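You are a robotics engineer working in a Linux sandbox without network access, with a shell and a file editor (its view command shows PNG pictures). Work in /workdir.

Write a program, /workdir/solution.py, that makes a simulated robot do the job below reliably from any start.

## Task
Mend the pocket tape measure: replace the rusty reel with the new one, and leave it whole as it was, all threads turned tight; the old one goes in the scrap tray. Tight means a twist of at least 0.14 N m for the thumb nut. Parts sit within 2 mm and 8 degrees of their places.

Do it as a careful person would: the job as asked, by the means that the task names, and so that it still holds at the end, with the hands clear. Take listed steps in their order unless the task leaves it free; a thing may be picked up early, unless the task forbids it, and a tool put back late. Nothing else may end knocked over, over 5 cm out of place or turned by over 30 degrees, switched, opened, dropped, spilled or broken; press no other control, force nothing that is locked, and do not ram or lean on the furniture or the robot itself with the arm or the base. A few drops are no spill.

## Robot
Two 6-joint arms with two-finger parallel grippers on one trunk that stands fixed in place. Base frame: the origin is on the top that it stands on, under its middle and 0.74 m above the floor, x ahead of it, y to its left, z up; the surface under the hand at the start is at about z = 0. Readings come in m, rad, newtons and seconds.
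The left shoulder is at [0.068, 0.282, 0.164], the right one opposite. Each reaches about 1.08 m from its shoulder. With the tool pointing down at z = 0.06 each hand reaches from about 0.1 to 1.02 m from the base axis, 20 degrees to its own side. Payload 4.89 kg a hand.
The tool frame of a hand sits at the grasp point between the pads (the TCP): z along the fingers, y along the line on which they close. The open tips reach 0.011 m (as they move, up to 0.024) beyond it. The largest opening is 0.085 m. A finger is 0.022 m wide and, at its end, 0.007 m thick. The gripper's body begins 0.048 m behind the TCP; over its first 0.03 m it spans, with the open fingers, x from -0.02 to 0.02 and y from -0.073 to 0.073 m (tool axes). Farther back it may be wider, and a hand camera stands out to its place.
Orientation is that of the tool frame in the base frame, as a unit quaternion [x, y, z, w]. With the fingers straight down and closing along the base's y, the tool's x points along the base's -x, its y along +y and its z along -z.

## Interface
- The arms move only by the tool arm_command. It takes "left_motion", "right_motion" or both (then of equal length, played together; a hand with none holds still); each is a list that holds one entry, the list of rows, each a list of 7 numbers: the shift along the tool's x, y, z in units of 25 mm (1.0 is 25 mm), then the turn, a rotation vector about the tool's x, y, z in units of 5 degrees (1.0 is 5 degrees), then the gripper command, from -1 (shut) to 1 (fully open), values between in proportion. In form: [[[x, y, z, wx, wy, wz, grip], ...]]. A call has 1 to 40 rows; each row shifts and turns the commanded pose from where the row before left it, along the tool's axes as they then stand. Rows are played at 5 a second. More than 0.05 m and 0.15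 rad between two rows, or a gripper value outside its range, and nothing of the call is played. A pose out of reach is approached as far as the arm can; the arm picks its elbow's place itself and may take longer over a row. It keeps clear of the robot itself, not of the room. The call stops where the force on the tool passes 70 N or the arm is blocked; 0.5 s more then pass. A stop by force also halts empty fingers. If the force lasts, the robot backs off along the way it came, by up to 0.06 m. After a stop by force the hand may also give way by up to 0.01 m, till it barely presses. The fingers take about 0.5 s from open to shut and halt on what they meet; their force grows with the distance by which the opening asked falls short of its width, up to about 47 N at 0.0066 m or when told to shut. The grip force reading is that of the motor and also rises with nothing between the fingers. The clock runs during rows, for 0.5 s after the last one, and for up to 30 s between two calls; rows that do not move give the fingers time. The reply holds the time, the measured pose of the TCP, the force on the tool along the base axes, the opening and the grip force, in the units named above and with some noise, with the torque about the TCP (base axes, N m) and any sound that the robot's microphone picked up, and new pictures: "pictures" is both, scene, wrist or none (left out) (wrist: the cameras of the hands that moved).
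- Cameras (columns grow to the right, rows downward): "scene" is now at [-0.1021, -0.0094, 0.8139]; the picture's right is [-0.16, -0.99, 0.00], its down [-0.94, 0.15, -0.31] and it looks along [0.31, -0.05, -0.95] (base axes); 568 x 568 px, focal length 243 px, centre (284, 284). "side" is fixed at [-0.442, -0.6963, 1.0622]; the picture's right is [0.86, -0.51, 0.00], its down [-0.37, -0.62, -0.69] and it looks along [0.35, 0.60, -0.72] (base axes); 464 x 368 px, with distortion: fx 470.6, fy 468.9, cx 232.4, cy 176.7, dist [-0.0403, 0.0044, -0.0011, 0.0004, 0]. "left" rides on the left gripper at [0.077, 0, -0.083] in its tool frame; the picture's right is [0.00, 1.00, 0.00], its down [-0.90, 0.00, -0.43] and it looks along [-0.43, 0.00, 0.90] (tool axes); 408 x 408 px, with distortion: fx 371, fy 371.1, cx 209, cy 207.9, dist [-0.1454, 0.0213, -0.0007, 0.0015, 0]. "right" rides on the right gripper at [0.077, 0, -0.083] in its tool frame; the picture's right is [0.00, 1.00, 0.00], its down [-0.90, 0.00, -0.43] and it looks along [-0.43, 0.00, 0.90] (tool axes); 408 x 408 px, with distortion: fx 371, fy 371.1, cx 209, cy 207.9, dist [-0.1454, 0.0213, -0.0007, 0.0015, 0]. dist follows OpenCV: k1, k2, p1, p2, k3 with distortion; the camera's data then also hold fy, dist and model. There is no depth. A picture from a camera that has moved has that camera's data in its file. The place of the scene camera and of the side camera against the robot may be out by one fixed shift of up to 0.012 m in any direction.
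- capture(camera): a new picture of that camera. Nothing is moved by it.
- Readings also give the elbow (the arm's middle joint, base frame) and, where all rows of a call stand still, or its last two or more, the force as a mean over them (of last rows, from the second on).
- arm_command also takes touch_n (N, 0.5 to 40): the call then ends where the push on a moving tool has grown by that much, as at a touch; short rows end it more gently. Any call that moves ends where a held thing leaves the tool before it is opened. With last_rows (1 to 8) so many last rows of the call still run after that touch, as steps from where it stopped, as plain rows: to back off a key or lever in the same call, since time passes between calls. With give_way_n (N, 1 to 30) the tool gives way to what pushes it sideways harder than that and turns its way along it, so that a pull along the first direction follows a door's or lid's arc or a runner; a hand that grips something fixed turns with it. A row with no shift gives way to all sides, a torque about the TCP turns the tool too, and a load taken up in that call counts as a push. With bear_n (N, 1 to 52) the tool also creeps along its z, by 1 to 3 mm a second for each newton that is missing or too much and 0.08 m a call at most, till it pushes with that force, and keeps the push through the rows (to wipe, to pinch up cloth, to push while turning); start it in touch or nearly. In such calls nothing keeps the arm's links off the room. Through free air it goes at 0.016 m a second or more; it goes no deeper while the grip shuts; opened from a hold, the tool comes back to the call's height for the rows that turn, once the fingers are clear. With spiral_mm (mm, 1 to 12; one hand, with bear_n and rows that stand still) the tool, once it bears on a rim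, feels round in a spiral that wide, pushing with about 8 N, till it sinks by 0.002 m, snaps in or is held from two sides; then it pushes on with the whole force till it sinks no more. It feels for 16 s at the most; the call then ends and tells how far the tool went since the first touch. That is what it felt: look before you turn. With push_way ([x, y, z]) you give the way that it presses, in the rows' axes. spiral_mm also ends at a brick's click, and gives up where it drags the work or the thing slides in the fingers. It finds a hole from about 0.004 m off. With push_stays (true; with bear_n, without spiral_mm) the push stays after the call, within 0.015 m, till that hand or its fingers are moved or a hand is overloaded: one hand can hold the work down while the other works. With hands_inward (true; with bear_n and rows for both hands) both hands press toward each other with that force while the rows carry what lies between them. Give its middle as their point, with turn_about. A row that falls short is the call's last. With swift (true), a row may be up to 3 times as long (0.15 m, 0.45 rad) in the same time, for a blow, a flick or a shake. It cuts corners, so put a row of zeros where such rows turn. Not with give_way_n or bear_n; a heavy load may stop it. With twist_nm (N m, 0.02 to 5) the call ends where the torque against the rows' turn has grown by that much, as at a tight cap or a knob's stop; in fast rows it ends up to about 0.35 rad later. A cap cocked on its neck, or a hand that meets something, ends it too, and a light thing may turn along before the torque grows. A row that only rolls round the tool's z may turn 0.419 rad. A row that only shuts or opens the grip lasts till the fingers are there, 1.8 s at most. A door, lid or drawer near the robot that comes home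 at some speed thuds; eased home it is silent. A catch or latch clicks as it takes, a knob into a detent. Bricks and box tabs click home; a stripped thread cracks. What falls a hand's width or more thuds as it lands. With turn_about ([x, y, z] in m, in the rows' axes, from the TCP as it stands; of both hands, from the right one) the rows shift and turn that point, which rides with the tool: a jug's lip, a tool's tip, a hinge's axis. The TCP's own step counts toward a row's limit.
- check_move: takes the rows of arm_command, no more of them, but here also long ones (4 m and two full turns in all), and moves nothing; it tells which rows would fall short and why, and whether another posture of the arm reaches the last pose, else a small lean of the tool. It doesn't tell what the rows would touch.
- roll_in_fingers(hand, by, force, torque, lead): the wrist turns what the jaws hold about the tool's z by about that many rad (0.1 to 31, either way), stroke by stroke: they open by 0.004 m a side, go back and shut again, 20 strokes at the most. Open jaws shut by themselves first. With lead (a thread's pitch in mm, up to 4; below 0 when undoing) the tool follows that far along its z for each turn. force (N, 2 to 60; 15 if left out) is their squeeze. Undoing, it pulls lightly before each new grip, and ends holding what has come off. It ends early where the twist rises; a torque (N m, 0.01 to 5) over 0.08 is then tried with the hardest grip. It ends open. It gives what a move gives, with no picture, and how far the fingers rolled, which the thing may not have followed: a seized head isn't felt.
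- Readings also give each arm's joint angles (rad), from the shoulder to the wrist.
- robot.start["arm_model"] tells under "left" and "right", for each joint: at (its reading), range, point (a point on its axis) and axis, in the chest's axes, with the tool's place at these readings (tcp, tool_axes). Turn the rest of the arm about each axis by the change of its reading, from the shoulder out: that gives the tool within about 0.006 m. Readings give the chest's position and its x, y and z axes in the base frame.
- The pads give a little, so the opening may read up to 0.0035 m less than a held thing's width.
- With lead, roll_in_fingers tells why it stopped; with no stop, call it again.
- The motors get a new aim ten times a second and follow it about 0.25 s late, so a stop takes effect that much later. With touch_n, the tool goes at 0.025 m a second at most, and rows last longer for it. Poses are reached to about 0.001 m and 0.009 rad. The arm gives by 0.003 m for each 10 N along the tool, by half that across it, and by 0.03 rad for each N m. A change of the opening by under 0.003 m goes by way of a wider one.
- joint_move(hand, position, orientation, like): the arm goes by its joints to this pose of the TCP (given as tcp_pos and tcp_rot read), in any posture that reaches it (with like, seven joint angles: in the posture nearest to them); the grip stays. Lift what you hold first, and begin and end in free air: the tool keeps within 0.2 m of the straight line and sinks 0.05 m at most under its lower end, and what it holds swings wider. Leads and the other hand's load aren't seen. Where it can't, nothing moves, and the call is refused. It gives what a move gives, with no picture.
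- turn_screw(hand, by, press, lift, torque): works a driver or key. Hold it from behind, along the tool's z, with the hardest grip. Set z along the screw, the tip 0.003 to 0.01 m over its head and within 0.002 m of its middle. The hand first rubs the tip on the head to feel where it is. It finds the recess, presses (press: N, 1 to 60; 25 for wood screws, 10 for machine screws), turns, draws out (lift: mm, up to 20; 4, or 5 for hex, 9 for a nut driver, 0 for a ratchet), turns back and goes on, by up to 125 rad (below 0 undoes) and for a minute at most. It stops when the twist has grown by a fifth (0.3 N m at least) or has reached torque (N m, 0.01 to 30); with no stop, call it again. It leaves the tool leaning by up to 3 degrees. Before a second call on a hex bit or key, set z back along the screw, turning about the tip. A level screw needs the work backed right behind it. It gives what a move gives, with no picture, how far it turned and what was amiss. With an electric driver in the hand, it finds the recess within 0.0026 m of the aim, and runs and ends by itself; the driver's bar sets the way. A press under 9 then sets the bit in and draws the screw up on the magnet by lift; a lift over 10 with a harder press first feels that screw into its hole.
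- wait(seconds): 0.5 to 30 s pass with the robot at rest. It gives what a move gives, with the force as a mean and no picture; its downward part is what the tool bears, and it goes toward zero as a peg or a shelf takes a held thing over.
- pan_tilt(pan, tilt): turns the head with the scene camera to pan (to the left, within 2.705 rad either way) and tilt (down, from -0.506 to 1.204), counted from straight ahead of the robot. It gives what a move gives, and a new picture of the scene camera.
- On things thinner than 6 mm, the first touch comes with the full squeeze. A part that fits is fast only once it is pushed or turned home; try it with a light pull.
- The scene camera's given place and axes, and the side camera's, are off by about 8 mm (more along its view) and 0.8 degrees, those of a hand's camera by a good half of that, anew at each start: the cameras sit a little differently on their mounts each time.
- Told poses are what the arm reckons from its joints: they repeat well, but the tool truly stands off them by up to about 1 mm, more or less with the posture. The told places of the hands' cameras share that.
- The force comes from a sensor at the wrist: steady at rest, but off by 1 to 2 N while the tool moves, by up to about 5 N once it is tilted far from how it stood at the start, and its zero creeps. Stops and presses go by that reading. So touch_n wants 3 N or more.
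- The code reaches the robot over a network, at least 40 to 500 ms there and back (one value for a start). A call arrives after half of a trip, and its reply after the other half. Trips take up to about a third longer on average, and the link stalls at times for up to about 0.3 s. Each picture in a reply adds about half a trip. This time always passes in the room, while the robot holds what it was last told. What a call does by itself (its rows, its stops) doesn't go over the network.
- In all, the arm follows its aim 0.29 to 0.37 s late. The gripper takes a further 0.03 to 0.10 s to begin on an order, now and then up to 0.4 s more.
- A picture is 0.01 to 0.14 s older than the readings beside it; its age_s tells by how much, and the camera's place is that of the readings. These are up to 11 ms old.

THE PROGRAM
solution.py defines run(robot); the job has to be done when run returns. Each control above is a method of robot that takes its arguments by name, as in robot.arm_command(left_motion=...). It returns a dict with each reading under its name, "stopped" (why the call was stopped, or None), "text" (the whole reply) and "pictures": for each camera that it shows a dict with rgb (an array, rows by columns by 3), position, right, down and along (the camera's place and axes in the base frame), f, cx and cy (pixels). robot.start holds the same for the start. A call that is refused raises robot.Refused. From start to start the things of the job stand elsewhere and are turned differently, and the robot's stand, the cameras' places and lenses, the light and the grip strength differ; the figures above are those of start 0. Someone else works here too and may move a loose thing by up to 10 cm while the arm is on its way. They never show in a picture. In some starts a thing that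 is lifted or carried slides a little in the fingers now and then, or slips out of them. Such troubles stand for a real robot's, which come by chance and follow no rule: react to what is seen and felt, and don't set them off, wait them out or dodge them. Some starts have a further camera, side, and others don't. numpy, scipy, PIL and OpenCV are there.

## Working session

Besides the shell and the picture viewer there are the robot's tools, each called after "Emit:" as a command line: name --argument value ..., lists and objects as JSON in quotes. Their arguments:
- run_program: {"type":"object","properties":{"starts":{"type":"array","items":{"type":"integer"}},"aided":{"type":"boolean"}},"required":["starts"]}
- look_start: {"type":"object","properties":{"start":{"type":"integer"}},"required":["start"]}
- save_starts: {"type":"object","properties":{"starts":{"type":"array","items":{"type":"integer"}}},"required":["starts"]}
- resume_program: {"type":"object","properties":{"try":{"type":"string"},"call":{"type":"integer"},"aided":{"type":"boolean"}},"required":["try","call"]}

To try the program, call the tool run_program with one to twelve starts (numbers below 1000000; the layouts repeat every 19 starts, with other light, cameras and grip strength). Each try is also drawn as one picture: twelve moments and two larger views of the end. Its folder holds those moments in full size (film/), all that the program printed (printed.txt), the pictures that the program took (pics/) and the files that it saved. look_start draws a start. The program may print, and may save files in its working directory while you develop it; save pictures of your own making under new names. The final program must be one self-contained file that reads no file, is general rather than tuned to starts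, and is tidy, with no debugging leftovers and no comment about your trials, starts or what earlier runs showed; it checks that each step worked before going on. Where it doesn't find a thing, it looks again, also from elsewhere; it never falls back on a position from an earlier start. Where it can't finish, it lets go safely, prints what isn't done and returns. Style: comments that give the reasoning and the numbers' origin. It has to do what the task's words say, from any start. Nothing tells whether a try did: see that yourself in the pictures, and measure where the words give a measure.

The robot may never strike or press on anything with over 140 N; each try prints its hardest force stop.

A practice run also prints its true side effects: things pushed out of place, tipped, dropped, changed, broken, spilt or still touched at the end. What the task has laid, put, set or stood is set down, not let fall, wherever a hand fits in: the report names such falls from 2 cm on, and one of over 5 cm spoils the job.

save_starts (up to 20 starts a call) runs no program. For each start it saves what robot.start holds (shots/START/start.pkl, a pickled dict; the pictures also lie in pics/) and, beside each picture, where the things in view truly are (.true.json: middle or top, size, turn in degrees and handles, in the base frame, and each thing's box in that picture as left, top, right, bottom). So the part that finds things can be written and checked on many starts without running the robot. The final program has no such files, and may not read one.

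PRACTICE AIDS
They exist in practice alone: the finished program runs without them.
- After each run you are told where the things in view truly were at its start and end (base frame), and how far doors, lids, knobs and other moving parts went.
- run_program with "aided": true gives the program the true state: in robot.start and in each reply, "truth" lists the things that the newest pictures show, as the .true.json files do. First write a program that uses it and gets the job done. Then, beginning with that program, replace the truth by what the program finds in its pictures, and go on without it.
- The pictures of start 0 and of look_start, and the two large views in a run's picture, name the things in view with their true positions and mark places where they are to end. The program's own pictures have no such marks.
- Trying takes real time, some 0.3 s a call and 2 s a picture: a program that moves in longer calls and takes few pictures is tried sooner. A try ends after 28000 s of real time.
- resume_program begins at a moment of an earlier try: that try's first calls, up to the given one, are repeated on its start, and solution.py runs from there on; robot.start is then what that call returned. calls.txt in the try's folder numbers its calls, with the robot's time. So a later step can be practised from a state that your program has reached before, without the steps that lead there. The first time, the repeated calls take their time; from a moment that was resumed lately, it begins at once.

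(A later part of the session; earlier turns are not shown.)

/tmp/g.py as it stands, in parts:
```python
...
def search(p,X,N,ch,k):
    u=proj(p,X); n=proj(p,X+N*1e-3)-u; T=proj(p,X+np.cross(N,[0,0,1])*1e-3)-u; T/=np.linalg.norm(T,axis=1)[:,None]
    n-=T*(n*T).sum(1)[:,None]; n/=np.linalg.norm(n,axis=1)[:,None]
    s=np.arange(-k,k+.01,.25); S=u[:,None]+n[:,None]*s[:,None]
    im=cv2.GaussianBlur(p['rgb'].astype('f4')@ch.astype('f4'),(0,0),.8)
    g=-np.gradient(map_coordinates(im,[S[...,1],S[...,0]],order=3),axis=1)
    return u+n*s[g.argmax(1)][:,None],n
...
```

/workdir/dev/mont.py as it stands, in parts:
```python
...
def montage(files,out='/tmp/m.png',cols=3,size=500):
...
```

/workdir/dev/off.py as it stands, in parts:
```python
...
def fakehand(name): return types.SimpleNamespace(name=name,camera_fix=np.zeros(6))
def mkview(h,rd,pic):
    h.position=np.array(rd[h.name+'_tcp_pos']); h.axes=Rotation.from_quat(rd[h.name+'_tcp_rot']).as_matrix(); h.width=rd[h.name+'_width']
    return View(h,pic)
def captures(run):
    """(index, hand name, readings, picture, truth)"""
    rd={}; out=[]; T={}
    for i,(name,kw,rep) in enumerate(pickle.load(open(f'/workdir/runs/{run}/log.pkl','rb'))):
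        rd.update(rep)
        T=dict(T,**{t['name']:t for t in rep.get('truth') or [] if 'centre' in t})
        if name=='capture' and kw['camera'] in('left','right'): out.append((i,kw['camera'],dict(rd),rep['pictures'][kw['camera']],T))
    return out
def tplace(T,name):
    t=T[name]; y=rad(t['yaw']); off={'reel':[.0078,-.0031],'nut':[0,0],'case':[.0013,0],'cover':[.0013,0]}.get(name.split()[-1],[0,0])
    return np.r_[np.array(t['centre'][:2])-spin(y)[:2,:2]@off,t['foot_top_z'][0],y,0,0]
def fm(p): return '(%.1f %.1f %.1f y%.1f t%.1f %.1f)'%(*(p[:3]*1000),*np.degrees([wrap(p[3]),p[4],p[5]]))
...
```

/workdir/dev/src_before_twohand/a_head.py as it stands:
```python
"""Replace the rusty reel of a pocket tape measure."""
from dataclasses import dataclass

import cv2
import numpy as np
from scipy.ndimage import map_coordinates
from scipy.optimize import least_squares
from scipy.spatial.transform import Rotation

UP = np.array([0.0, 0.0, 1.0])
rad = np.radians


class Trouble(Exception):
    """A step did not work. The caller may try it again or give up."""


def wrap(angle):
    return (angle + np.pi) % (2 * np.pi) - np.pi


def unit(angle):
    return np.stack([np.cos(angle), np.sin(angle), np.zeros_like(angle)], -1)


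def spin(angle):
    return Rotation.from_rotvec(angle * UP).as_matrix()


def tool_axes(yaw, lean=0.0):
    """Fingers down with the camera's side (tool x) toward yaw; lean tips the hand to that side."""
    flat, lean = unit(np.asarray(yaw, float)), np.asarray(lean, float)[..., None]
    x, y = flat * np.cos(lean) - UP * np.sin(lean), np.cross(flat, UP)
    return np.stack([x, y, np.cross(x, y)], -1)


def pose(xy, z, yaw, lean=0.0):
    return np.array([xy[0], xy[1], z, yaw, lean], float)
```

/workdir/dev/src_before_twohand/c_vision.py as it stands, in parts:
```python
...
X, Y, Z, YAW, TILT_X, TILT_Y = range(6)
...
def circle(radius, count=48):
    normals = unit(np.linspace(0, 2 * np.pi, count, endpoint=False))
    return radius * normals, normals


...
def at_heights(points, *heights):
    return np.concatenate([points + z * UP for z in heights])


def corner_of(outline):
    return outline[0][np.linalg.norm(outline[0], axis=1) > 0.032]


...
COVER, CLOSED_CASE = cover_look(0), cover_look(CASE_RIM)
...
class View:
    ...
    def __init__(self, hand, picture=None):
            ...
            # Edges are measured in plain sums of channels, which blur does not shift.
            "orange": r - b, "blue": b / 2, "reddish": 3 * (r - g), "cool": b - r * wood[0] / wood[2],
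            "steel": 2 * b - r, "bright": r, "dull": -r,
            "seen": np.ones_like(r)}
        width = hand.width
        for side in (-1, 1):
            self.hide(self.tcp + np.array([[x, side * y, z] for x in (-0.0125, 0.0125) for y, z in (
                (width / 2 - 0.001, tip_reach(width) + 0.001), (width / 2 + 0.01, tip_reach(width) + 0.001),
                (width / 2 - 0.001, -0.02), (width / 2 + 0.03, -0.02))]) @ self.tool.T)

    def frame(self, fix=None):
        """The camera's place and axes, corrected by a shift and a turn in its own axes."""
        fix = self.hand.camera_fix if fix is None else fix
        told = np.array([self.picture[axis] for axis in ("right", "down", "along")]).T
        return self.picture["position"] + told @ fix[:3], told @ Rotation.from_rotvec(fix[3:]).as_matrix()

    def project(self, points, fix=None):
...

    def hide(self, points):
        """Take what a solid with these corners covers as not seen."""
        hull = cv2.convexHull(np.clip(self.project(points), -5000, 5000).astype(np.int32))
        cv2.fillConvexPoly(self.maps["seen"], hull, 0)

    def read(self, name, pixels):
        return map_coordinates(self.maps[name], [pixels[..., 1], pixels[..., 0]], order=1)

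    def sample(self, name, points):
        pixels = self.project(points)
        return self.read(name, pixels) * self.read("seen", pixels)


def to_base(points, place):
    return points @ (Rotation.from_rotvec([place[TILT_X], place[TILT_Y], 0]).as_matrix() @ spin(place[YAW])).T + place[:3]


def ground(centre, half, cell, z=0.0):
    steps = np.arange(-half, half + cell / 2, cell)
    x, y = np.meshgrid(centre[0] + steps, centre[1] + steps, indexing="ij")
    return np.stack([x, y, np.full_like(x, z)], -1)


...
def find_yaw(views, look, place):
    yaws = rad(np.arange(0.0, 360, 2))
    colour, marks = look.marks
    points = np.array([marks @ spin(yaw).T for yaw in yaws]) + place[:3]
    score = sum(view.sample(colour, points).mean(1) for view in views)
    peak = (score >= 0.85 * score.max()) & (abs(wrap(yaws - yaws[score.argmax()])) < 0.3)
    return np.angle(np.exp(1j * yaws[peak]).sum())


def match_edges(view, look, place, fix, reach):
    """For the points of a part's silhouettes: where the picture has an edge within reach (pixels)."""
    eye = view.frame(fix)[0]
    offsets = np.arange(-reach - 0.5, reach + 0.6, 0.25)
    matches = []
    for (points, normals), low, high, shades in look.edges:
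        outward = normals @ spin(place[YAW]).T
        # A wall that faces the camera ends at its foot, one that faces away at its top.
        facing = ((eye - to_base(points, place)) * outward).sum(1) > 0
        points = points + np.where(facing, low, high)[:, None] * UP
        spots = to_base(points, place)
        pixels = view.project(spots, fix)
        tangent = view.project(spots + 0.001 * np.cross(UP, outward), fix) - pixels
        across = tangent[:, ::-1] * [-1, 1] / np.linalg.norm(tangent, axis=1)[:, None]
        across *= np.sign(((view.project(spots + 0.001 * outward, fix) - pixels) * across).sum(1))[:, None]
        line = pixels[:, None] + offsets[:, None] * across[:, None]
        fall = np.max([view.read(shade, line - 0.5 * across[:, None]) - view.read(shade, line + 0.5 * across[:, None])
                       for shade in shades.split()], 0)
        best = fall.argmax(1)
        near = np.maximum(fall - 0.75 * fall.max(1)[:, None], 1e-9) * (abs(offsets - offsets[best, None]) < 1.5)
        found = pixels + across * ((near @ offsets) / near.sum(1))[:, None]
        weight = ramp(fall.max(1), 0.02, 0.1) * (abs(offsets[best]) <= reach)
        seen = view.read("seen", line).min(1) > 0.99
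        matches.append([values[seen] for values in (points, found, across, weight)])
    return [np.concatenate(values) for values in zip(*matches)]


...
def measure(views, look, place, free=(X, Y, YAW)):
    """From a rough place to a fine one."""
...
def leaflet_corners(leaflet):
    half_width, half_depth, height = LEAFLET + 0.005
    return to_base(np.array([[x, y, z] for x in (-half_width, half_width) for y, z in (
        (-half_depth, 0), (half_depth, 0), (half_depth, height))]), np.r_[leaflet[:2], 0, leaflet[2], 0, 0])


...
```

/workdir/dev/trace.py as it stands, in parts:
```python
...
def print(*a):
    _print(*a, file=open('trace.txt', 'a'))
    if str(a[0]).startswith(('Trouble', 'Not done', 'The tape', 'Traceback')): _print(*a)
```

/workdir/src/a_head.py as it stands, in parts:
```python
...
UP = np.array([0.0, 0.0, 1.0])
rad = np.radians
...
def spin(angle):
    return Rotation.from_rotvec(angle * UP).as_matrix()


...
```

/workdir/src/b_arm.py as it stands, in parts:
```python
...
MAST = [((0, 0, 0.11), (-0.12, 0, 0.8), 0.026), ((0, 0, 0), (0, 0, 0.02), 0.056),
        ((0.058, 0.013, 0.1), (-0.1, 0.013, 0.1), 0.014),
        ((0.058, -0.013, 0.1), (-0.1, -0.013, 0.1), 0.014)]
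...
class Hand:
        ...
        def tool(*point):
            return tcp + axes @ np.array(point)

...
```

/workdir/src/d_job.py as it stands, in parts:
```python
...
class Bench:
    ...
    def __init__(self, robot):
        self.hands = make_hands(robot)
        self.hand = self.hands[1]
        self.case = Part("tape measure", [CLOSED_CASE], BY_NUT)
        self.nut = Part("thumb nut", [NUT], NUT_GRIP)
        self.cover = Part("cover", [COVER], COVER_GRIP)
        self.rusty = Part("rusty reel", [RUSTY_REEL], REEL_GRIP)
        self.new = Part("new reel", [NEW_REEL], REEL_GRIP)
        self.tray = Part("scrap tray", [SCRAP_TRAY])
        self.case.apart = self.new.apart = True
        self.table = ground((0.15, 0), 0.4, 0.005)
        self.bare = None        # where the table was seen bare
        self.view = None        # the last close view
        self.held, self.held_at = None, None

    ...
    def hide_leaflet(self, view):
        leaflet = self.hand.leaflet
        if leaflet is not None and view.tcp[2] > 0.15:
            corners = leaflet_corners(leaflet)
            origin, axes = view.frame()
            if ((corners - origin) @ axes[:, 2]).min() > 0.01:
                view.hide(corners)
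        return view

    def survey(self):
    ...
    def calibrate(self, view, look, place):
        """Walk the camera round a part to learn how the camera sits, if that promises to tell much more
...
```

```bash
cd /workdir; cat dev/mont.py; cat > /tmp/a.py <<'E'
exec(open('/workdir/dev/off.py').read())
C=captures('025_start33')
ims=[]
for i,hn,rd,pic,T in C:
    if i<246 or i>420: continue
    v=mkview(fakehand(hn),rd,pic)
    c=np.array(T['thumb nut']['centre']); u=v.project(c)
    d=np.linalg.norm(v.frame()[0]-c)
    if (u>35).all() and (u<373).all() and d<0.24:
        u=u.astype(int); im=pic['rgb'][u[1]-35:u[1]+35,u[0]-35:u[0]+35,::-1]
        im=cv2.resize(im,None,fx=4,fy=4,interpolation=cv2.INTER_CUBIC); cv2.putText(im,'%d'%i,(5,20),0,.6,(0,0,255),2); ims.append(im)
print(len(ims), T['thumb nut'])
montage(ims[:15],5)
E
python3 /tmp/a.py
```

```text
import sys,cv2,numpy as np,glob,os
def montage(files,out='/tmp/m.png',cols=3,size=500):
    ims=[]
    for f in files:
        im=cv2.imread(f) if isinstance(f,str) else f
        s=size/max(im.shape[:2]); im=cv2.resize(im,None,fx=s,fy=s,interpolation=cv2.INTER_CUBIC)
        c=np.zeros((size,size,3),np.uint8); c[:im.shape[0],:im.shape[1]]=im[:size,:size]
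        if isinstance(f,str): cv2.putText(c,os.path.basename(f),(3,14),0,.5,(0,255,255),1)
        ims.append(c)
    while len(ims)%cols: ims.append(ims[0]*0)
    cv2.imwrite(out,np.vstack([np.hstack(ims[i:i+cols]) for i in range(0,len(ims),cols)]))
if __name__=='__main__':
    montage(sys.argv[3:],cols=int(sys.argv[1]),size=int(sys.argv[2]))
21 {'name': 'thumb nut', 'centre': [0.194, 0.058, 0.009], 'size': [0.02, 0.02, 0.011], 'yaw': 106.0, 'tilt': 90, 'foot_top_z': [-0.004, 0.022]}Traceback (most recent call last):
  File "/tmp/a.py", line 13, in <module>
    montage(ims[:15],5)
    ~~~~~~~^^^^^^^^^^^^
  File "/workdir/dev/mont.py", line 11, in montage
    cv2.imwrite(out,np.vstack([np.hstack(ims[i:i+cols]) for i in range(0,len(ims),cols)]))
    ~~~~~~~~~~~^^^^^^^^^^^^^^^^^^^^^^^^^^^^^^^^^^^^^^^^^^^^^^^^^^^^^^^^^^^^^^^^^^^^^^^^^^^
cv2.error: OpenCV(4.12.0) :-1: error: (-5:Bad argument) in function 'imwrite'
> Overload resolution failed:
>  - Expected 'filename' to be a str or path-like object
>  - Expected 'filename' to be a str or path-like object
```

```bash
cd /workdir; sed -i 's/montage(ims\[:15\],5)/montage(ims[:15],cols=5,size=280)/' /tmp/a.py; python3 /tmp/a.py
```

```text
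21 {'name': 'thumb nut', 'centre': [0.194, 0.058, 0.009], 'size': [0.02, 0.02, 0.011], 'yaw': 106.0, 'tilt': 90, 'foot_top_z': [-0.004, 0.022]}
```

View /tmp/m.png

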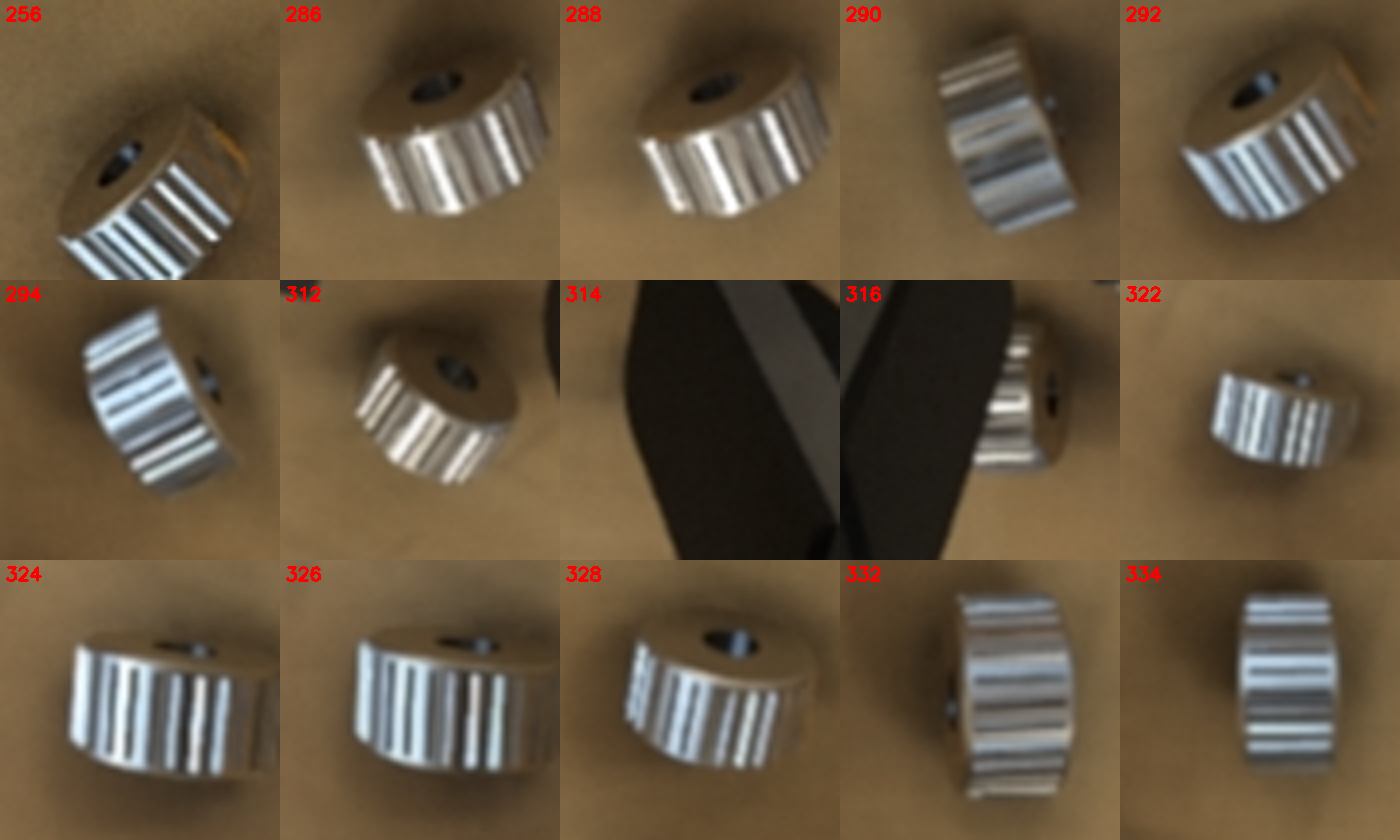

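```bash
cd /workdir; cat > /tmp/a.py <<'E'
exec(open('/workdir/dev/off.py').read())
ims=[]
for run in sorted(glob.glob('/workdir/runs/025_*')):
    C=captures(run.split('/')[-1]); n=0
    for i,hn,rd,pic,T in C[::-1]:
        if 'thumb nut' not in T or T['thumb nut']['tilt']>10: continue
        c=np.array(T['thumb nut']['centre'])
        if c[2]>0.008: continue
        v=mkview(fakehand(hn),rd,pic)
        u=v.project(c); d=np.linalg.norm(v.frame()[0]-c)
        if (u>45).all() and (u<363).all() and d<0.24 and v.sample('seen',c[None])[0]>.9 and v.tcp[2]>.07:
            u=u.astype(int); im=pic['rgb'][u[1]-45:u[1]+45,u[0]-45:u[0]+45,::-1]
            im=cv2.resize(im,None,fx=3,fy=3,interpolation=cv2.INTER_CUBIC); cv2.putText(im,run[-2:]+' %d'%i,(5,20),0,.6,(0,0,255),2); ims.append(im); n+=1
            if n==2: break
montage(ims[:24],cols=6,size=240)
E
python3 /tmp/a.py
cat > /tmp/b.py <<'E'
exec(open('/workdir/dev/off.py').read())
ims=[pic['rgb'][...,::-1].copy() for i,hn,rd,pic,T in captures('025_start19') if 12<=i<=28]
montage(ims[:8],out='/tmp/m2.png',cols=4,size=380)
E
python3 /tmp/b.py
```

```text
(no output)
```

View /tmp/m.png

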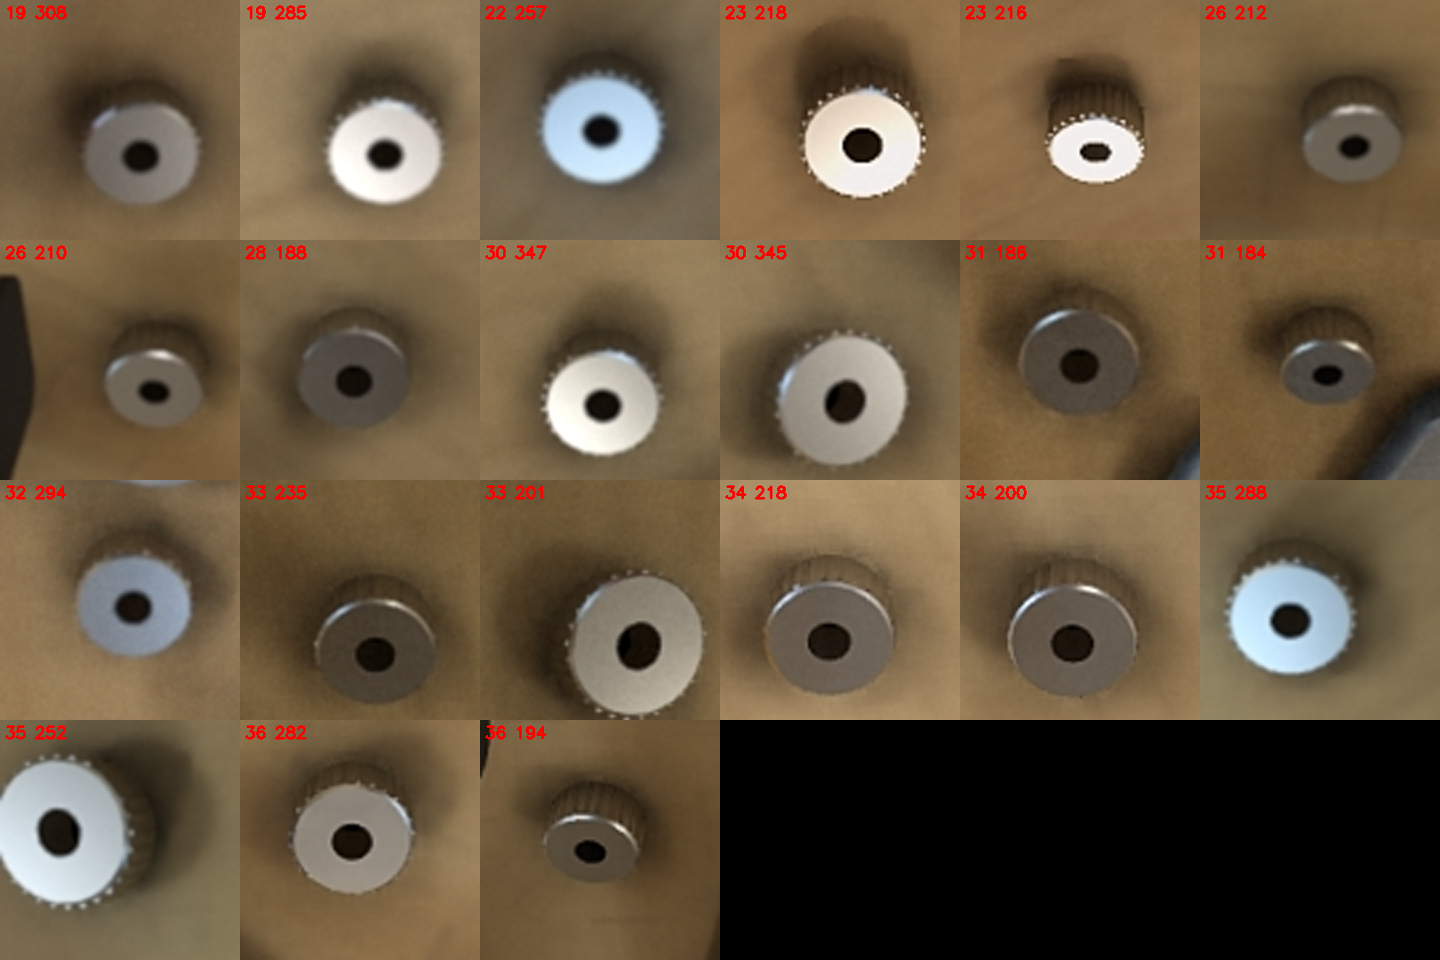

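View /tmp/m2.png

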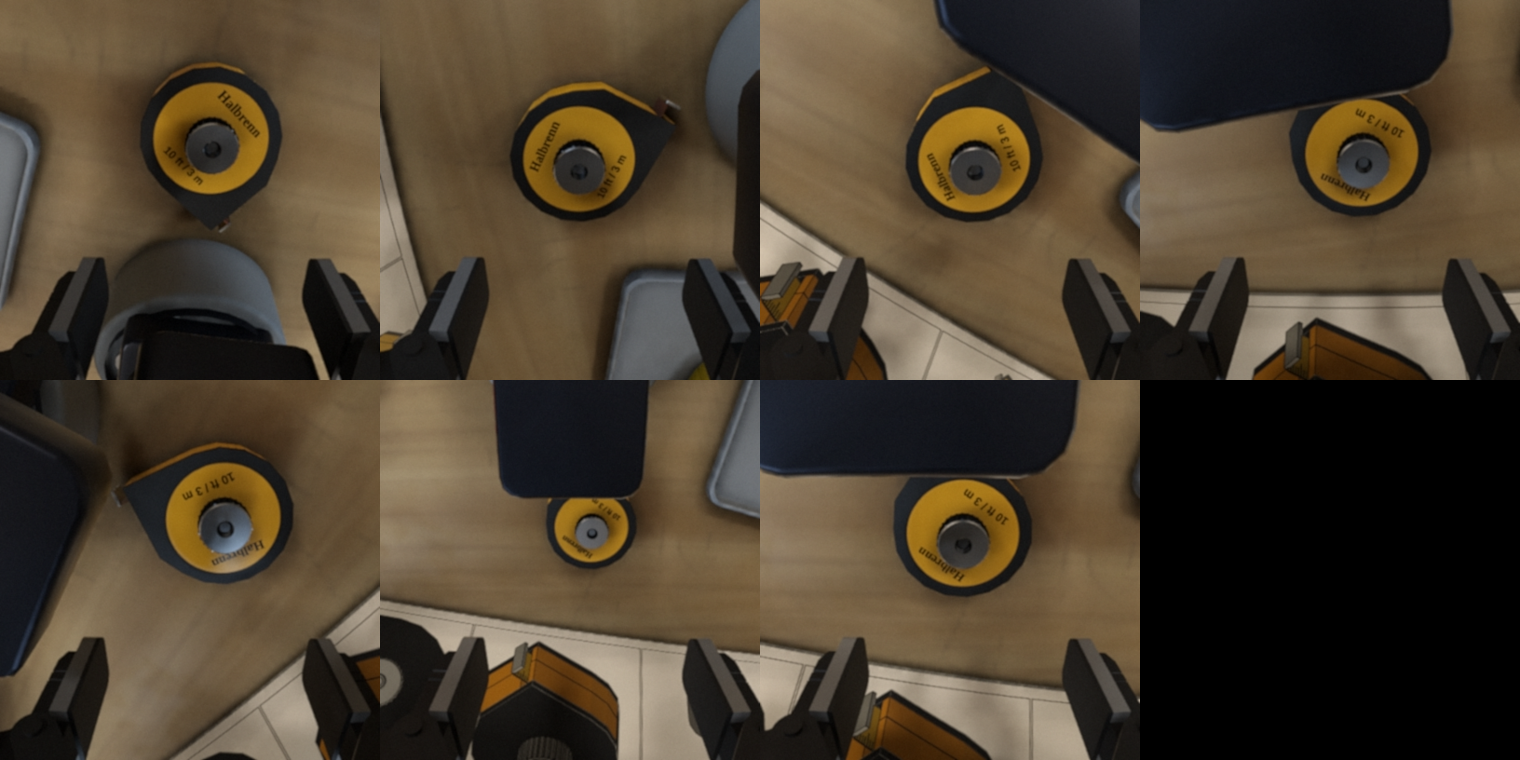

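```bash
cd /workdir; grep -h "let go" runs/02[0-5]*/trace.txt runs/01[5-9]*/trace.txt 2>/dev/null | python3 -c "
import sys,re,collections
d=collections.defaultdict(list)
for l in sys.stdin:
    m=re.search(r'let go (.*?) \((\S+) (\S+) (\S+) ',l); d[m[1]].append(float(m[4]))
for k,v in d.items(): print(k,sorted(v))
"; grep -h -B2 -A3 -E "lost its|slipped out" runs/0*/trace.txt | cut -c1-170 | head -120
```

```text
tape measure [-0.3, -0.2, -0.2, -0.2, -0.1, 0.0, 0.0, 0.0, 0.0, 0.0, 0.0, 0.0, 0.0, 0.0, 0.0, 0.1, 0.1, 0.1, 0.1, 0.1, 0.1, 0.2, 0.2, 0.2, 0.3, 0.3, 0.3, 0.3, 0.3, 0.5]
thumb nut [-2.2, -1.9, -0.7, -0.7, -0.6, -0.6, -0.5, -0.5, -0.5, -0.5, -0.5, -0.5, -0.4, -0.4, -0.4, -0.4, -0.3, -0.3, -0.3, -0.3, -0.3, -0.3, -0.3, 0.7, 5.0, 31.1, 31.2, 31.2, 31.3, 31.3, 31.3, 31.3, 31.3, 31.3, 31.3, 31.3, 31.4, 31.4, 31.4, 31.4, 31.4, 31.4, 31.5, 31.5, 31.6, 31.7]
cover [-0.4, -0.2, -0.2, -0.1, -0.1, -0.1, -0.0, 0.0, 0.0, -0.0, 0.0, 0.1, 0.1, 0.1, 0.1, 0.2, 0.2, 0.2, 0.2, 0.2, 0.3, 0.3, 0.5, 2.2, 3.9, 3.9, 3.9, 3.9, 4.0, 4.1, 4.1, 4.1, 4.2, 4.2, 4.4, 7.4, 10.7, 10.7, 10.8, 10.8, 10.8, 10.8, 10.8, 10.9, 10.9, 10.9, 11.0, 11.0, 11.1, 11.1, 11.1, 11.1, 11.2, 11.2, 11.2, 11.2, 11.3, 11.3]
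rusty reel [0.1, 0.3, 3.8, 3.9, 4.0, 4.0, 4.0, 4.0, 4.1, 4.1, 4.1, 4.2, 4.2, 4.2, 4.2, 4.3, 4.3, 4.3, 4.3, 4.4, 4.4, 4.4, 4.5, 4.5, 4.5, 4.6]
new reel [-0.1, -0.0, -0.0, 0.2, 0.3, 2.7, 2.7, 2.7, 2.7, 2.7, 2.8, 2.8, 2.8, 2.8, 2.9, 2.9, 2.9, 2.9, 2.9, 3.0, 3.0, 3.0, 3.0, 3.1, 3.1, 3.1, 3.1, 3.3]
[68 #30] see tape measure CLOSED_CASE (5.5 108.1 0.0 y-37.9) 0.94  err(-0.5 0.3 0.0 y1.1)
[73 #34] take tape measure w18.3  (0.1 -0.1 -53.1 y-64.4) 0.88  err(-0.6 0.1 0.0 y1.6)
Trouble: the tape measure slipped out
[75 #35] make safe [  5.  108.1  92.8] [ 0.1  0.  -1.1] w0.0 stopped in row 7 (left hand): the held thing left the tool; the commanded pose is now the measured one
[78 #38] see tape measure CLOSED_CASE (6.1 110.2 0.0 y-29.7) 0.92  err(-0.8 -0.4 0.0 y0.3)
[83 #42] take tape measure w18.3  (0.1 0.5 -53.2 y-63.9) 0.88  err(-1.3 0.0 0.0 y1.5)
--
[284 #143] make safe [ 148.6 -124.    77.3] [ 0.6  0.  -0.3] w45.1 None
[288 #145] held False (0.0 0.0 -34.1 y35.2) 0.81 fit  err(-0.0 2.0 0.3 y0.2)
Trouble: the right hand lost its load
[291 #146] make safe [ 290.1 -279.4   74.9] [-0.1  0.   0.4] w0.0 stopped in row 4 (right hand): the held thing left the tool; the commanded pose is now the measured one
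[295 #150] see tape measure EMPTY_CASE (166.6 -76.8 0.0 y105.4) 0.86  err(-0.8 0.4 0.0 y0.4)
[299 #154] see new reel NEW_REEL (289.9 -324.2 0.0 y132.9) 0.79  err(-0.1 1.7 0.0 y-0.1)
--
Trouble: the new reel slid in the fingers
[354 #167] make safe [46.9 76.1 78.9] [ 0.5 -0.5 -1.2] w43.9 None
Trouble: the left hand lost its load
[359 #168] make safe [  95.1 -123.1   87.7] [-0.3 -0.6 -0.2] w0.0 stopped in row 13 (left hand): the held thing left the tool; the commanded pose is now the measured one
[364 #171] see tape measure EMPTY_CASE (49.2 126.4 0.0 y-41.5) 0.84  err(-0.8 0.5 0.0 y-0.5)
[368 #173] MISS new reel NEW_REEL (95.5 -122.6 52.9 y-40.7) 0.71  err(-12.4 -14.7 30.9 y13.3)
--
[446 #269] see new reel NEW_REEL (171.3 340.7 0.0 y50.1) 0.83  err(-0.2 -1.5 0.0 y1.1)
[455 #273] take new reel w44.7 lean15 (-5.2 -0.4 -34.7 y76.0) 0.61  err(0.9 -1.2 0.0 y-2.9)
Trouble: the right hand lost its load
[460 #275] make safe [270.6 303.8  74.9] [ 1.1 -0.6 -0.6] w0.0 stopped in row 8 (right hand): the held thing left the tool; the commanded pose is now the measured one
[463 #279] see tape measure EMPTY_CASE (186.7 112.9 0.0 y-11.5) 0.88  err(-1.0 -1.4 0.0 y-0.5)
[469 #283] see new reel NEW_REEL (203.8 347.8 0.0 y24.2) 0.68  err(-0.9 -0.8 0.0 y-0.8)
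--
[263 #135] see tape measure RUSTY_IN_CASE (220.6 132.7 0.0 y-68.9) 0.76  err(-2.0 -0.6 0.0 y0.1)
[271 #139] take rusty reel w44.4  (0.6 -0.5 -34.2 y49.8) 0.89  err(-2.0 -0.7 0.0 y2.7)
Trouble: the right hand lost its load
[277 #141] make safe [172.6 -99.8  78.4] [ 0.7 -0.1  0.5] w0.0 stopped in row 13 (right hand): the held thing left the tool; the commanded pose is now the measured one
[281 #144] see tape measure EMPTY_CASE (220.2 133.5 0.0 y-70.1) 0.75  err(-1.4 0.3 0.0 y-1.1)
[284 #146] see rusty reel RUSTY_REEL (180.5 -83.5 0.0 y-12.4) 1.00  err(-0.9 -0.7 0.0 y4.6)
--
[439 #235] see thumb nut NUT (153.9 63.9 0.0 y0.0) 0.52  err(-1.1 -1.1 0.0 y134.0)
[446 #239] take thumb nut w18.7  (-0.9 -0.5 -28.1 y104.9) 0.44  err(-1.6 -0.1 0.0 y131.0)
Trouble: the right hand lost its load
[451 #241] make safe [209.2 145.   98.8] [-0.5 -0.5 -0.8] w0.0 stopped in row 8 (right hand): the held thing left the tool; the commanded pose is now the measured one
[455 #244] see tape measure CLOSED_CASE (220.6 133.7 0.0 y-69.3) 0.99  err(-0.9 -0.6 0.0 y-0.3)
[459 #248] MISS thumb nut NUT (140.0 168.3 0.0 y0.0) 0.13  err(-54.0 110.3 4.0 y-106.0) tilt90
--
[319 #189] see thumb nut NUT (149.1 25.4 0.0 y0.0) 0.59  err(0.1 -0.6 0.0 y143.0)
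[325 #193] take thumb nut w18.4  (-0.2 0.7 -28.0 y119.9) 0.50  err(1.0 -0.7 0.0 y143.0)
Trouble: the thumb nut slipped out
[327 #194] make safe [149.3  25.4  63.3] [-0.4  0.1 -0.7] w0.0 stopped in row 7 (right hand): the held thing left the tool; the commanded pose is now the measured one
[331 #198] see tape measure CLOSED_CASE (231.6 98.0 0.0 y-56.2) 0.96  err(1.4 0.9 0.0 y-0.2)
[333 #200] see thumb nut NUT (149.9 26.5 0.0 y0.0) 0.61  err(-0.1 -0.5 0.0 y146.0)
```

```bash
cd /workdir; cat > /tmp/a.py <<'E'
exec(open('/workdir/dev/off.py').read())
ims=[]
tab=ground((0.15,0),0.4,0.005)
for run in ['025_start19','025_start26','025_start33','025_start31','025_start23','025_start35']:
    C=captures(run)[:4]
    vs=[mkview(fakehand(hn),rd,pic) for i,hn,rd,pic,T in C]
    bare=np.max([v.sample('bare',tab) for v in vs],0)
    im=cv2.cvtColor((bare*255).astype(np.uint8),cv2.COLOR_GRAY2BGR); im=cv2.resize(im,None,fx=3,fy=3,interpolation=cv2.INTER_NEAREST)
    T=C[-1][-1]
    for n,t in T.items():
        if 'tray' in n:
            c=np.array(t['centre']); s=np.array(t['size'])/2
            P=np.array([[a*s[0],b*s[1],0] for a,b in((1,1),(1,-1),(-1,-1),(-1,1))])@spin(rad(t['yaw'])).T+c
            q=((P[:,:2]-tab[0,0,:2])/0.005+.5)*3
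            cv2.polylines(im,[q[:,::-1].astype(np.int32)],True,(0,0,255),1)
    ims.append(im[::-1,::-1].copy())
montage(ims,cols=3,size=483)
E
python3 /tmp/a.py
```

```text
(no output)
```

View /tmp/m.png

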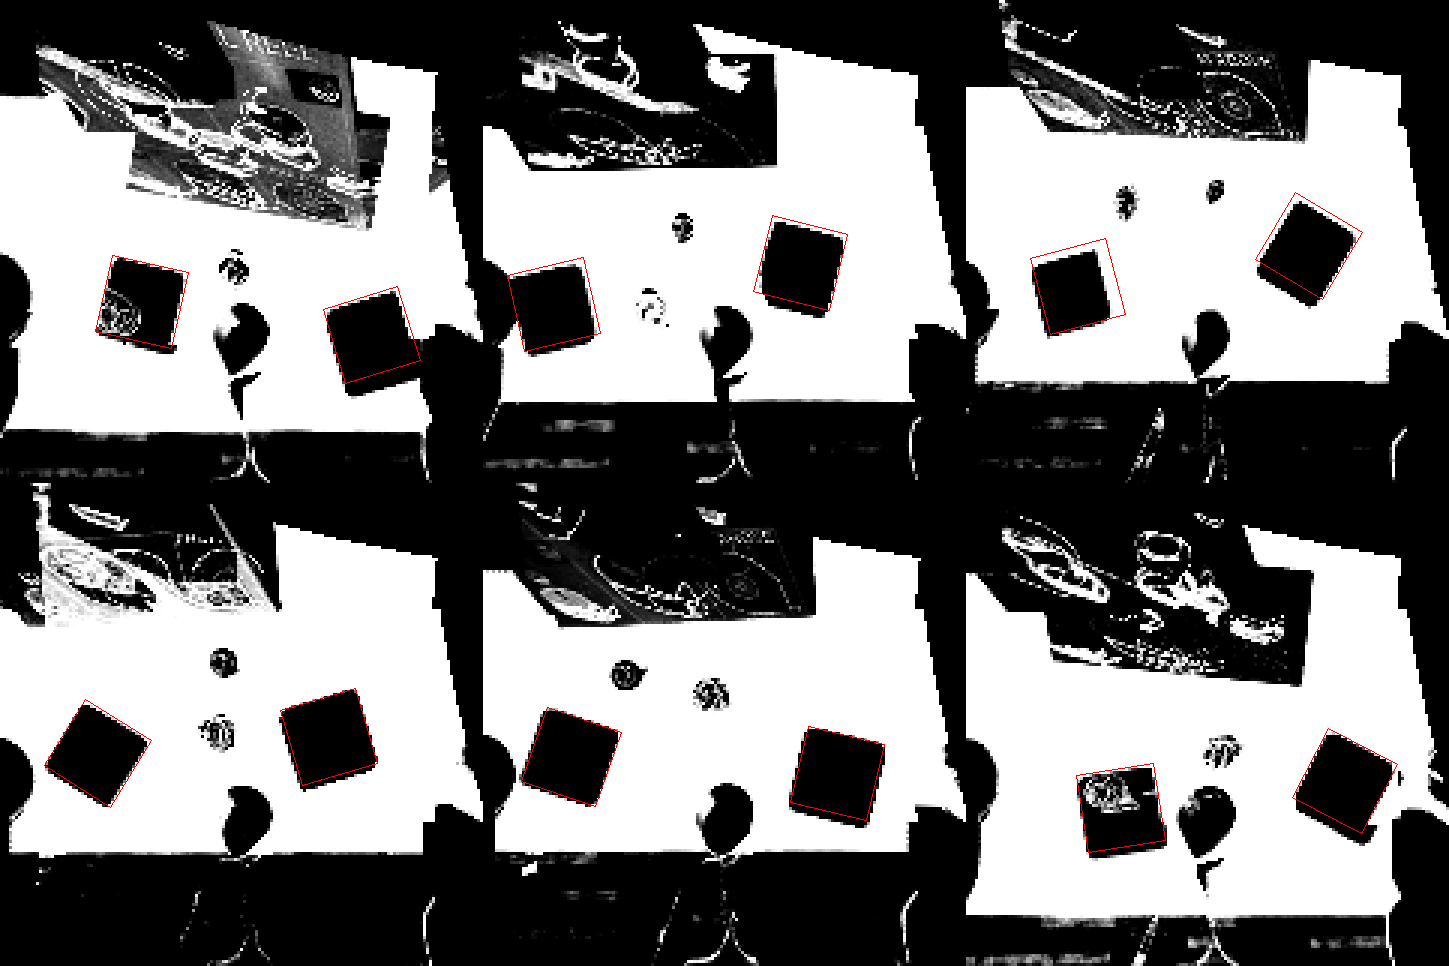

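```bash
cd /workdir; cp -r src /tmp/src_025; cat > /tmp/a.py <<'E'
exec(open('/workdir/dev/off.py').read())
ims=[]
L=[c for c in captures('025_start19') if 12<=c[0]<=28][:7]+captures('025_start19')[:4]+[c for c in captures('025_start19') if c[0] in(296,298,302)]
for i,hn,rd,pic,T in L:
    v=mkview(fakehand(hn),rd,pic); im=pic['rgb'][...,::-1].copy()
    o,ax=v.frame()
    def hull(P,col):
        if ((P-o)@ax[:,2]).min()>0.005:
            cv2.polylines(im,[cv2.convexHull(np.clip(v.project(P),-5000,5000).astype(np.int32))],True,col,1)
    hull(np.array([[x,y,z] for x in(-0.1,0.07) for y in(-.024,.024) for z in (.09,.11)]),(0,255,0))
    hull(at_heights(circle(.05)[0],0,.03),(0,0,255))
    for a in np.linspace(0,1,8)[:-1]:
        p=np.array(MAST[0][0])+a*(np.array(MAST[0][1])-MAST[0][0]); q=p+(np.array(MAST[0][1])-MAST[0][0])/7
        hull(np.r_[circle(.02)[0]+p,circle(.02)[0]+q],(255,255,0))
    ims.append(im)
montage(ims[:12],cols=4,size=380)
E
python3 /tmp/a.py
```

```text
(no output)
```

View /tmp/m.png

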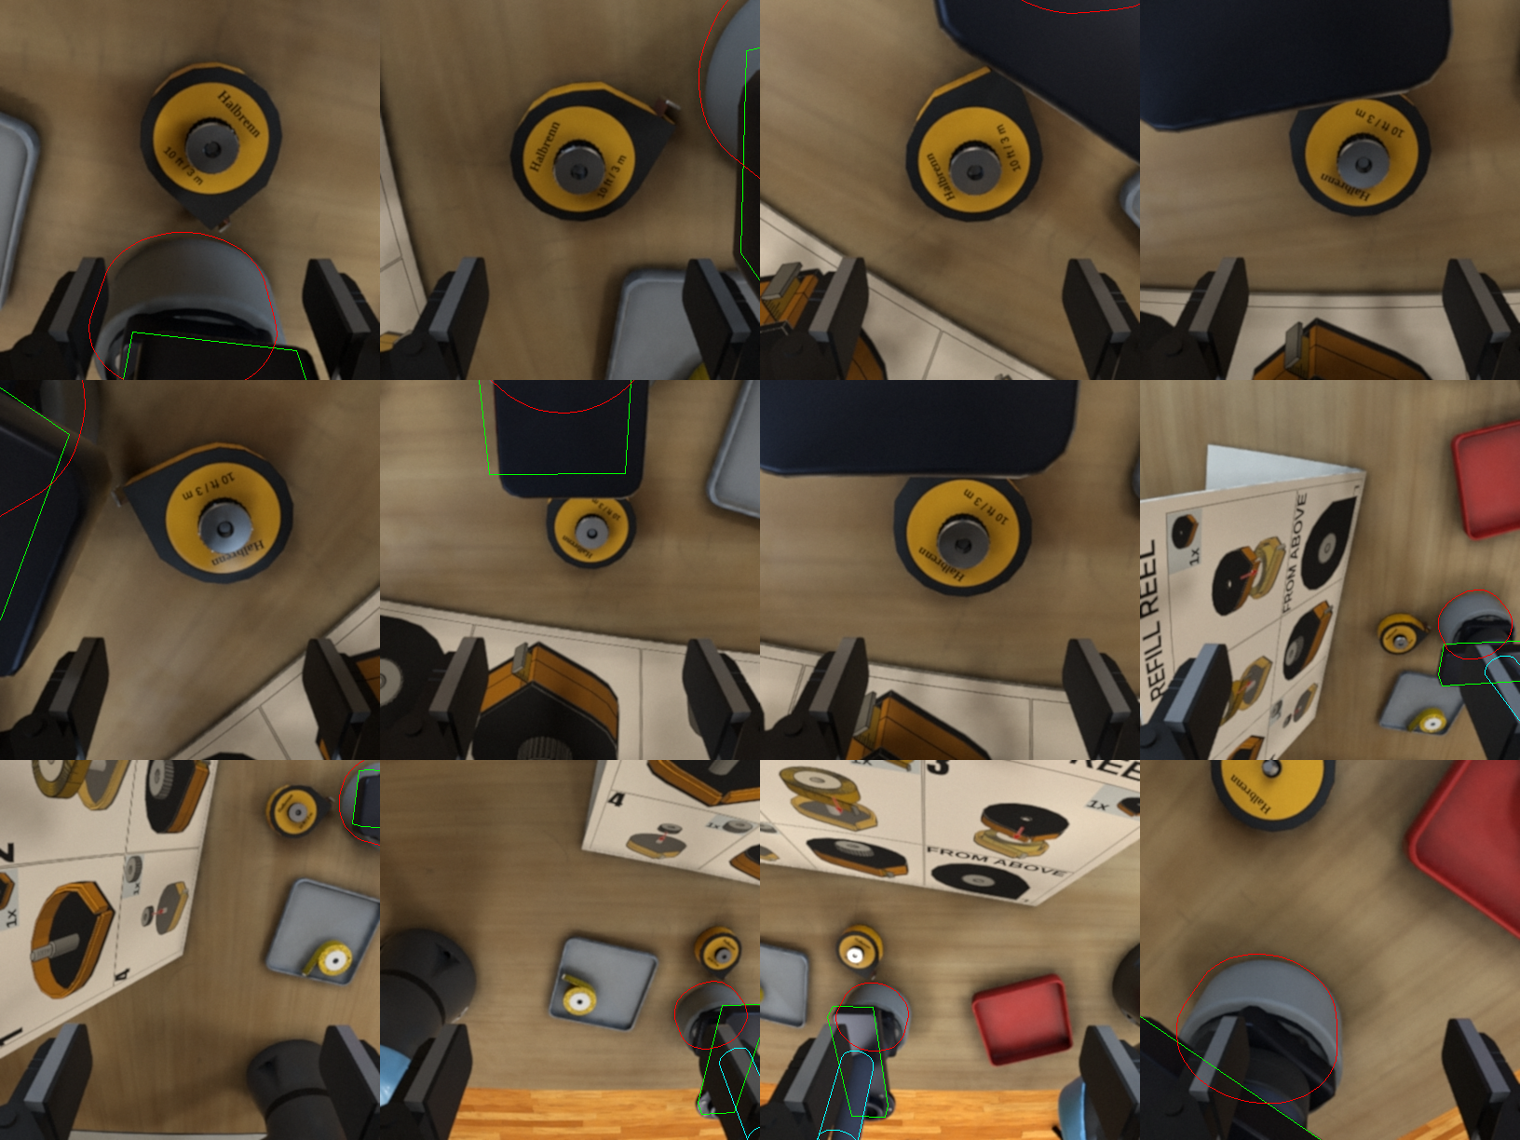

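```bash
cd /workdir; python3 - <<'E'
import re
def sub(path, old, new, count=1):
    s=open(path).read(); assert s.count(old)>=1, old
    assert count!=1 or s.count(old)==1, (s.count(old), old)
    open(path,'w').write(s.replace(old,new))
open('/workdir/dev/edit.py','w').write('''def sub(path, old, new):
    path='/workdir/'+path; s=open(path).read(); assert s.count(old)==1, (s.count(old), old)
    open(path,'w').write(s.replace(old,new))
A,B,C,D=('src/a_head.py','src/b_arm.py','src/c_vision.py','src/d_job.py')
''')
exec(open('/workdir/dev/edit.py').read())
sub(C,'''def corner_of(outline):''','''# What the mast covers in a picture: its plate, its foot and its pole.
MAST_SOLIDS = [np.array([[x, y, z] for x in (-0.11, 0.078) for y in (-0.028, 0.028) for z in (0.088, 0.112)]),
               at_heights(circle(0.052, 12)[0], 0, 0.04),
               np.concatenate([circle(0.022, 6)[0] + end for end in MAST[0][:2]])]


def corner_of(outline):''')
sub(C,'''(width / 2 - 0.001, -0.02), (width / 2 + 0.03, -0.02))]) @ self.tool.T)
''','''(width / 2 - 0.001, -0.02), (width / 2 + 0.03, -0.02))]) @ self.tool.T)
        for solid in MAST_SOLIDS:
            self.hide(solid)
''')
sub(C,'''    def hide(self, points):
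        """Take what a solid with these corners covers as not seen."""
        hull = cv2.convexHull(np.clip(self.project(points), -5000, 5000).astype(np.int32))
        cv2.fillConvexPoly(self.maps["seen"], hull, 0)
''','''    def hide(self, corners):
        """Take what a solid covers as not seen. Points between its corners stand in for those behind the camera."""
        origin, axes = self.frame()
        points = np.linspace(corners[:, None], corners, 9).reshape(-1, 3)
        points = points[(points - origin) @ axes[:, 2] > 0.01]
        if len(points):
            hull = cv2.convexHull(np.clip(self.project(points), -5000, 5000).astype(np.int32))
            cv2.fillConvexPoly(self.maps["seen"], hull, 0)
''')
sub(C,'''def to_base(points, place):
    return points @ (Rotation.from_rotvec([place[TILT_X], place[TILT_Y], 0]).as_matrix() @ spin(place[YAW])).T + place[:3]
''','''def tilt_of(place):
    return Rotation.from_rotvec([place[TILT_X], place[TILT_Y], 0])


def axes_of(place):
    return tilt_of(place).as_matrix() @ spin(place[YAW])


def to_base(points, place):
    return points @ axes_of(place).T + place[:3]
''')
sub(C,'''    points = np.array([marks @ spin(yaw).T for yaw in yaws]) + place[:3]
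''','''    points = np.array([marks @ spin(yaw).T for yaw in yaws]) @ tilt_of(place).as_matrix().T + place[:3]
''')
sub(C,'''    eye = view.frame(fix)[0]
    offsets''','''    eye, axes = view.frame(fix)[0], axes_of(place)
    offsets''')
sub(C,'''        outward = normals @ spin(place[YAW]).T''','''        outward = normals @ axes.T''')
sub(C,'''np.cross(UP, outward), fix)''','''np.cross(axes[:, 2], outward), fix)''')
sub(D,'''        leaflet = self.hand.leaflet
        if leaflet is not None and view.tcp[2] > 0.15:
            corners = leaflet_corners(leaflet)
            origin, axes = view.frame()
            if ((corners - origin) @ axes[:, 2]).min() > 0.01:
                view.hide(corners)
        return view
''','''        if self.hand.leaflet is not None and view.tcp[2] > 0.15:
            view.hide(leaflet_corners(self.hand.leaflet))
        return view
''')
E
cat > /tmp/a.py <<'E'
exec(open('/workdir/dev/off.py').read())
ims=[]
L=[c for c in captures('025_start19') if 12<=c[0]<=28][:7]+captures('025_start19')[:4]+[c for c in captures('025_start19') if c[0] in(296,298,302)]
for i,hn,rd,pic,T in L:
    t=time.time(); v=mkview(fakehand(hn),rd,pic); v.hide(leaflet_corners(np.array([.2934,-.0218,rad(-100.5)]))); im=pic['rgb'][...,::-1].copy()
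    im[...,1]=np.where(v.maps['seen']<.5,im[...,1]//2+100,im[...,1])
    ims.append(im)
print(time.time()-t)
montage(ims[:12],cols=4,size=300)
h=fakehand('right'); vs=[mkview(h,rd,pic) for i,hn,rd,pic,T in L[:6]]
p=tplace(L[0][-1],'tape measure case')
print(calibrate(vs,CLOSED_CASE,p*[1,1,1,0,0,0]+[.003,.002,0,0,0,0]),h.camera_fix*1000)
for i,hn,rd,pic,T in L[:7]:
    q,a=measure([mkview(h,rd,pic)],CLOSED_CASE,p); print(fm(q-p),a)
E
python3 /tmp/a.py
```

```text
0.010688066482543945
True [ -4.7  -4.3  -3.3  -0.5   6.3 -35.2]
(1.0 -0.1 0.0 y1.1 t0.0 0.0) 0.9762732982635498
(0.9 -0.3 0.0 y1.5 t0.0 0.0) 0.9960604310035706
(1.1 0.1 0.0 y41.1 t0.0 0.0) 0.8888406157493591
(1.3 -0.3 0.0 y-98.4 t0.0 0.0) 0.8170731663703918
(1.0 -0.2 0.0 y1.4 t0.0 0.0) 0.9996286034584045
(1.1 -0.2 0.0 y-97.8 t0.0 0.0) 0.8170731663703918
(1.1 -0.1 0.0 y-98.5 t0.0 0.0) 0.8095238208770752
```

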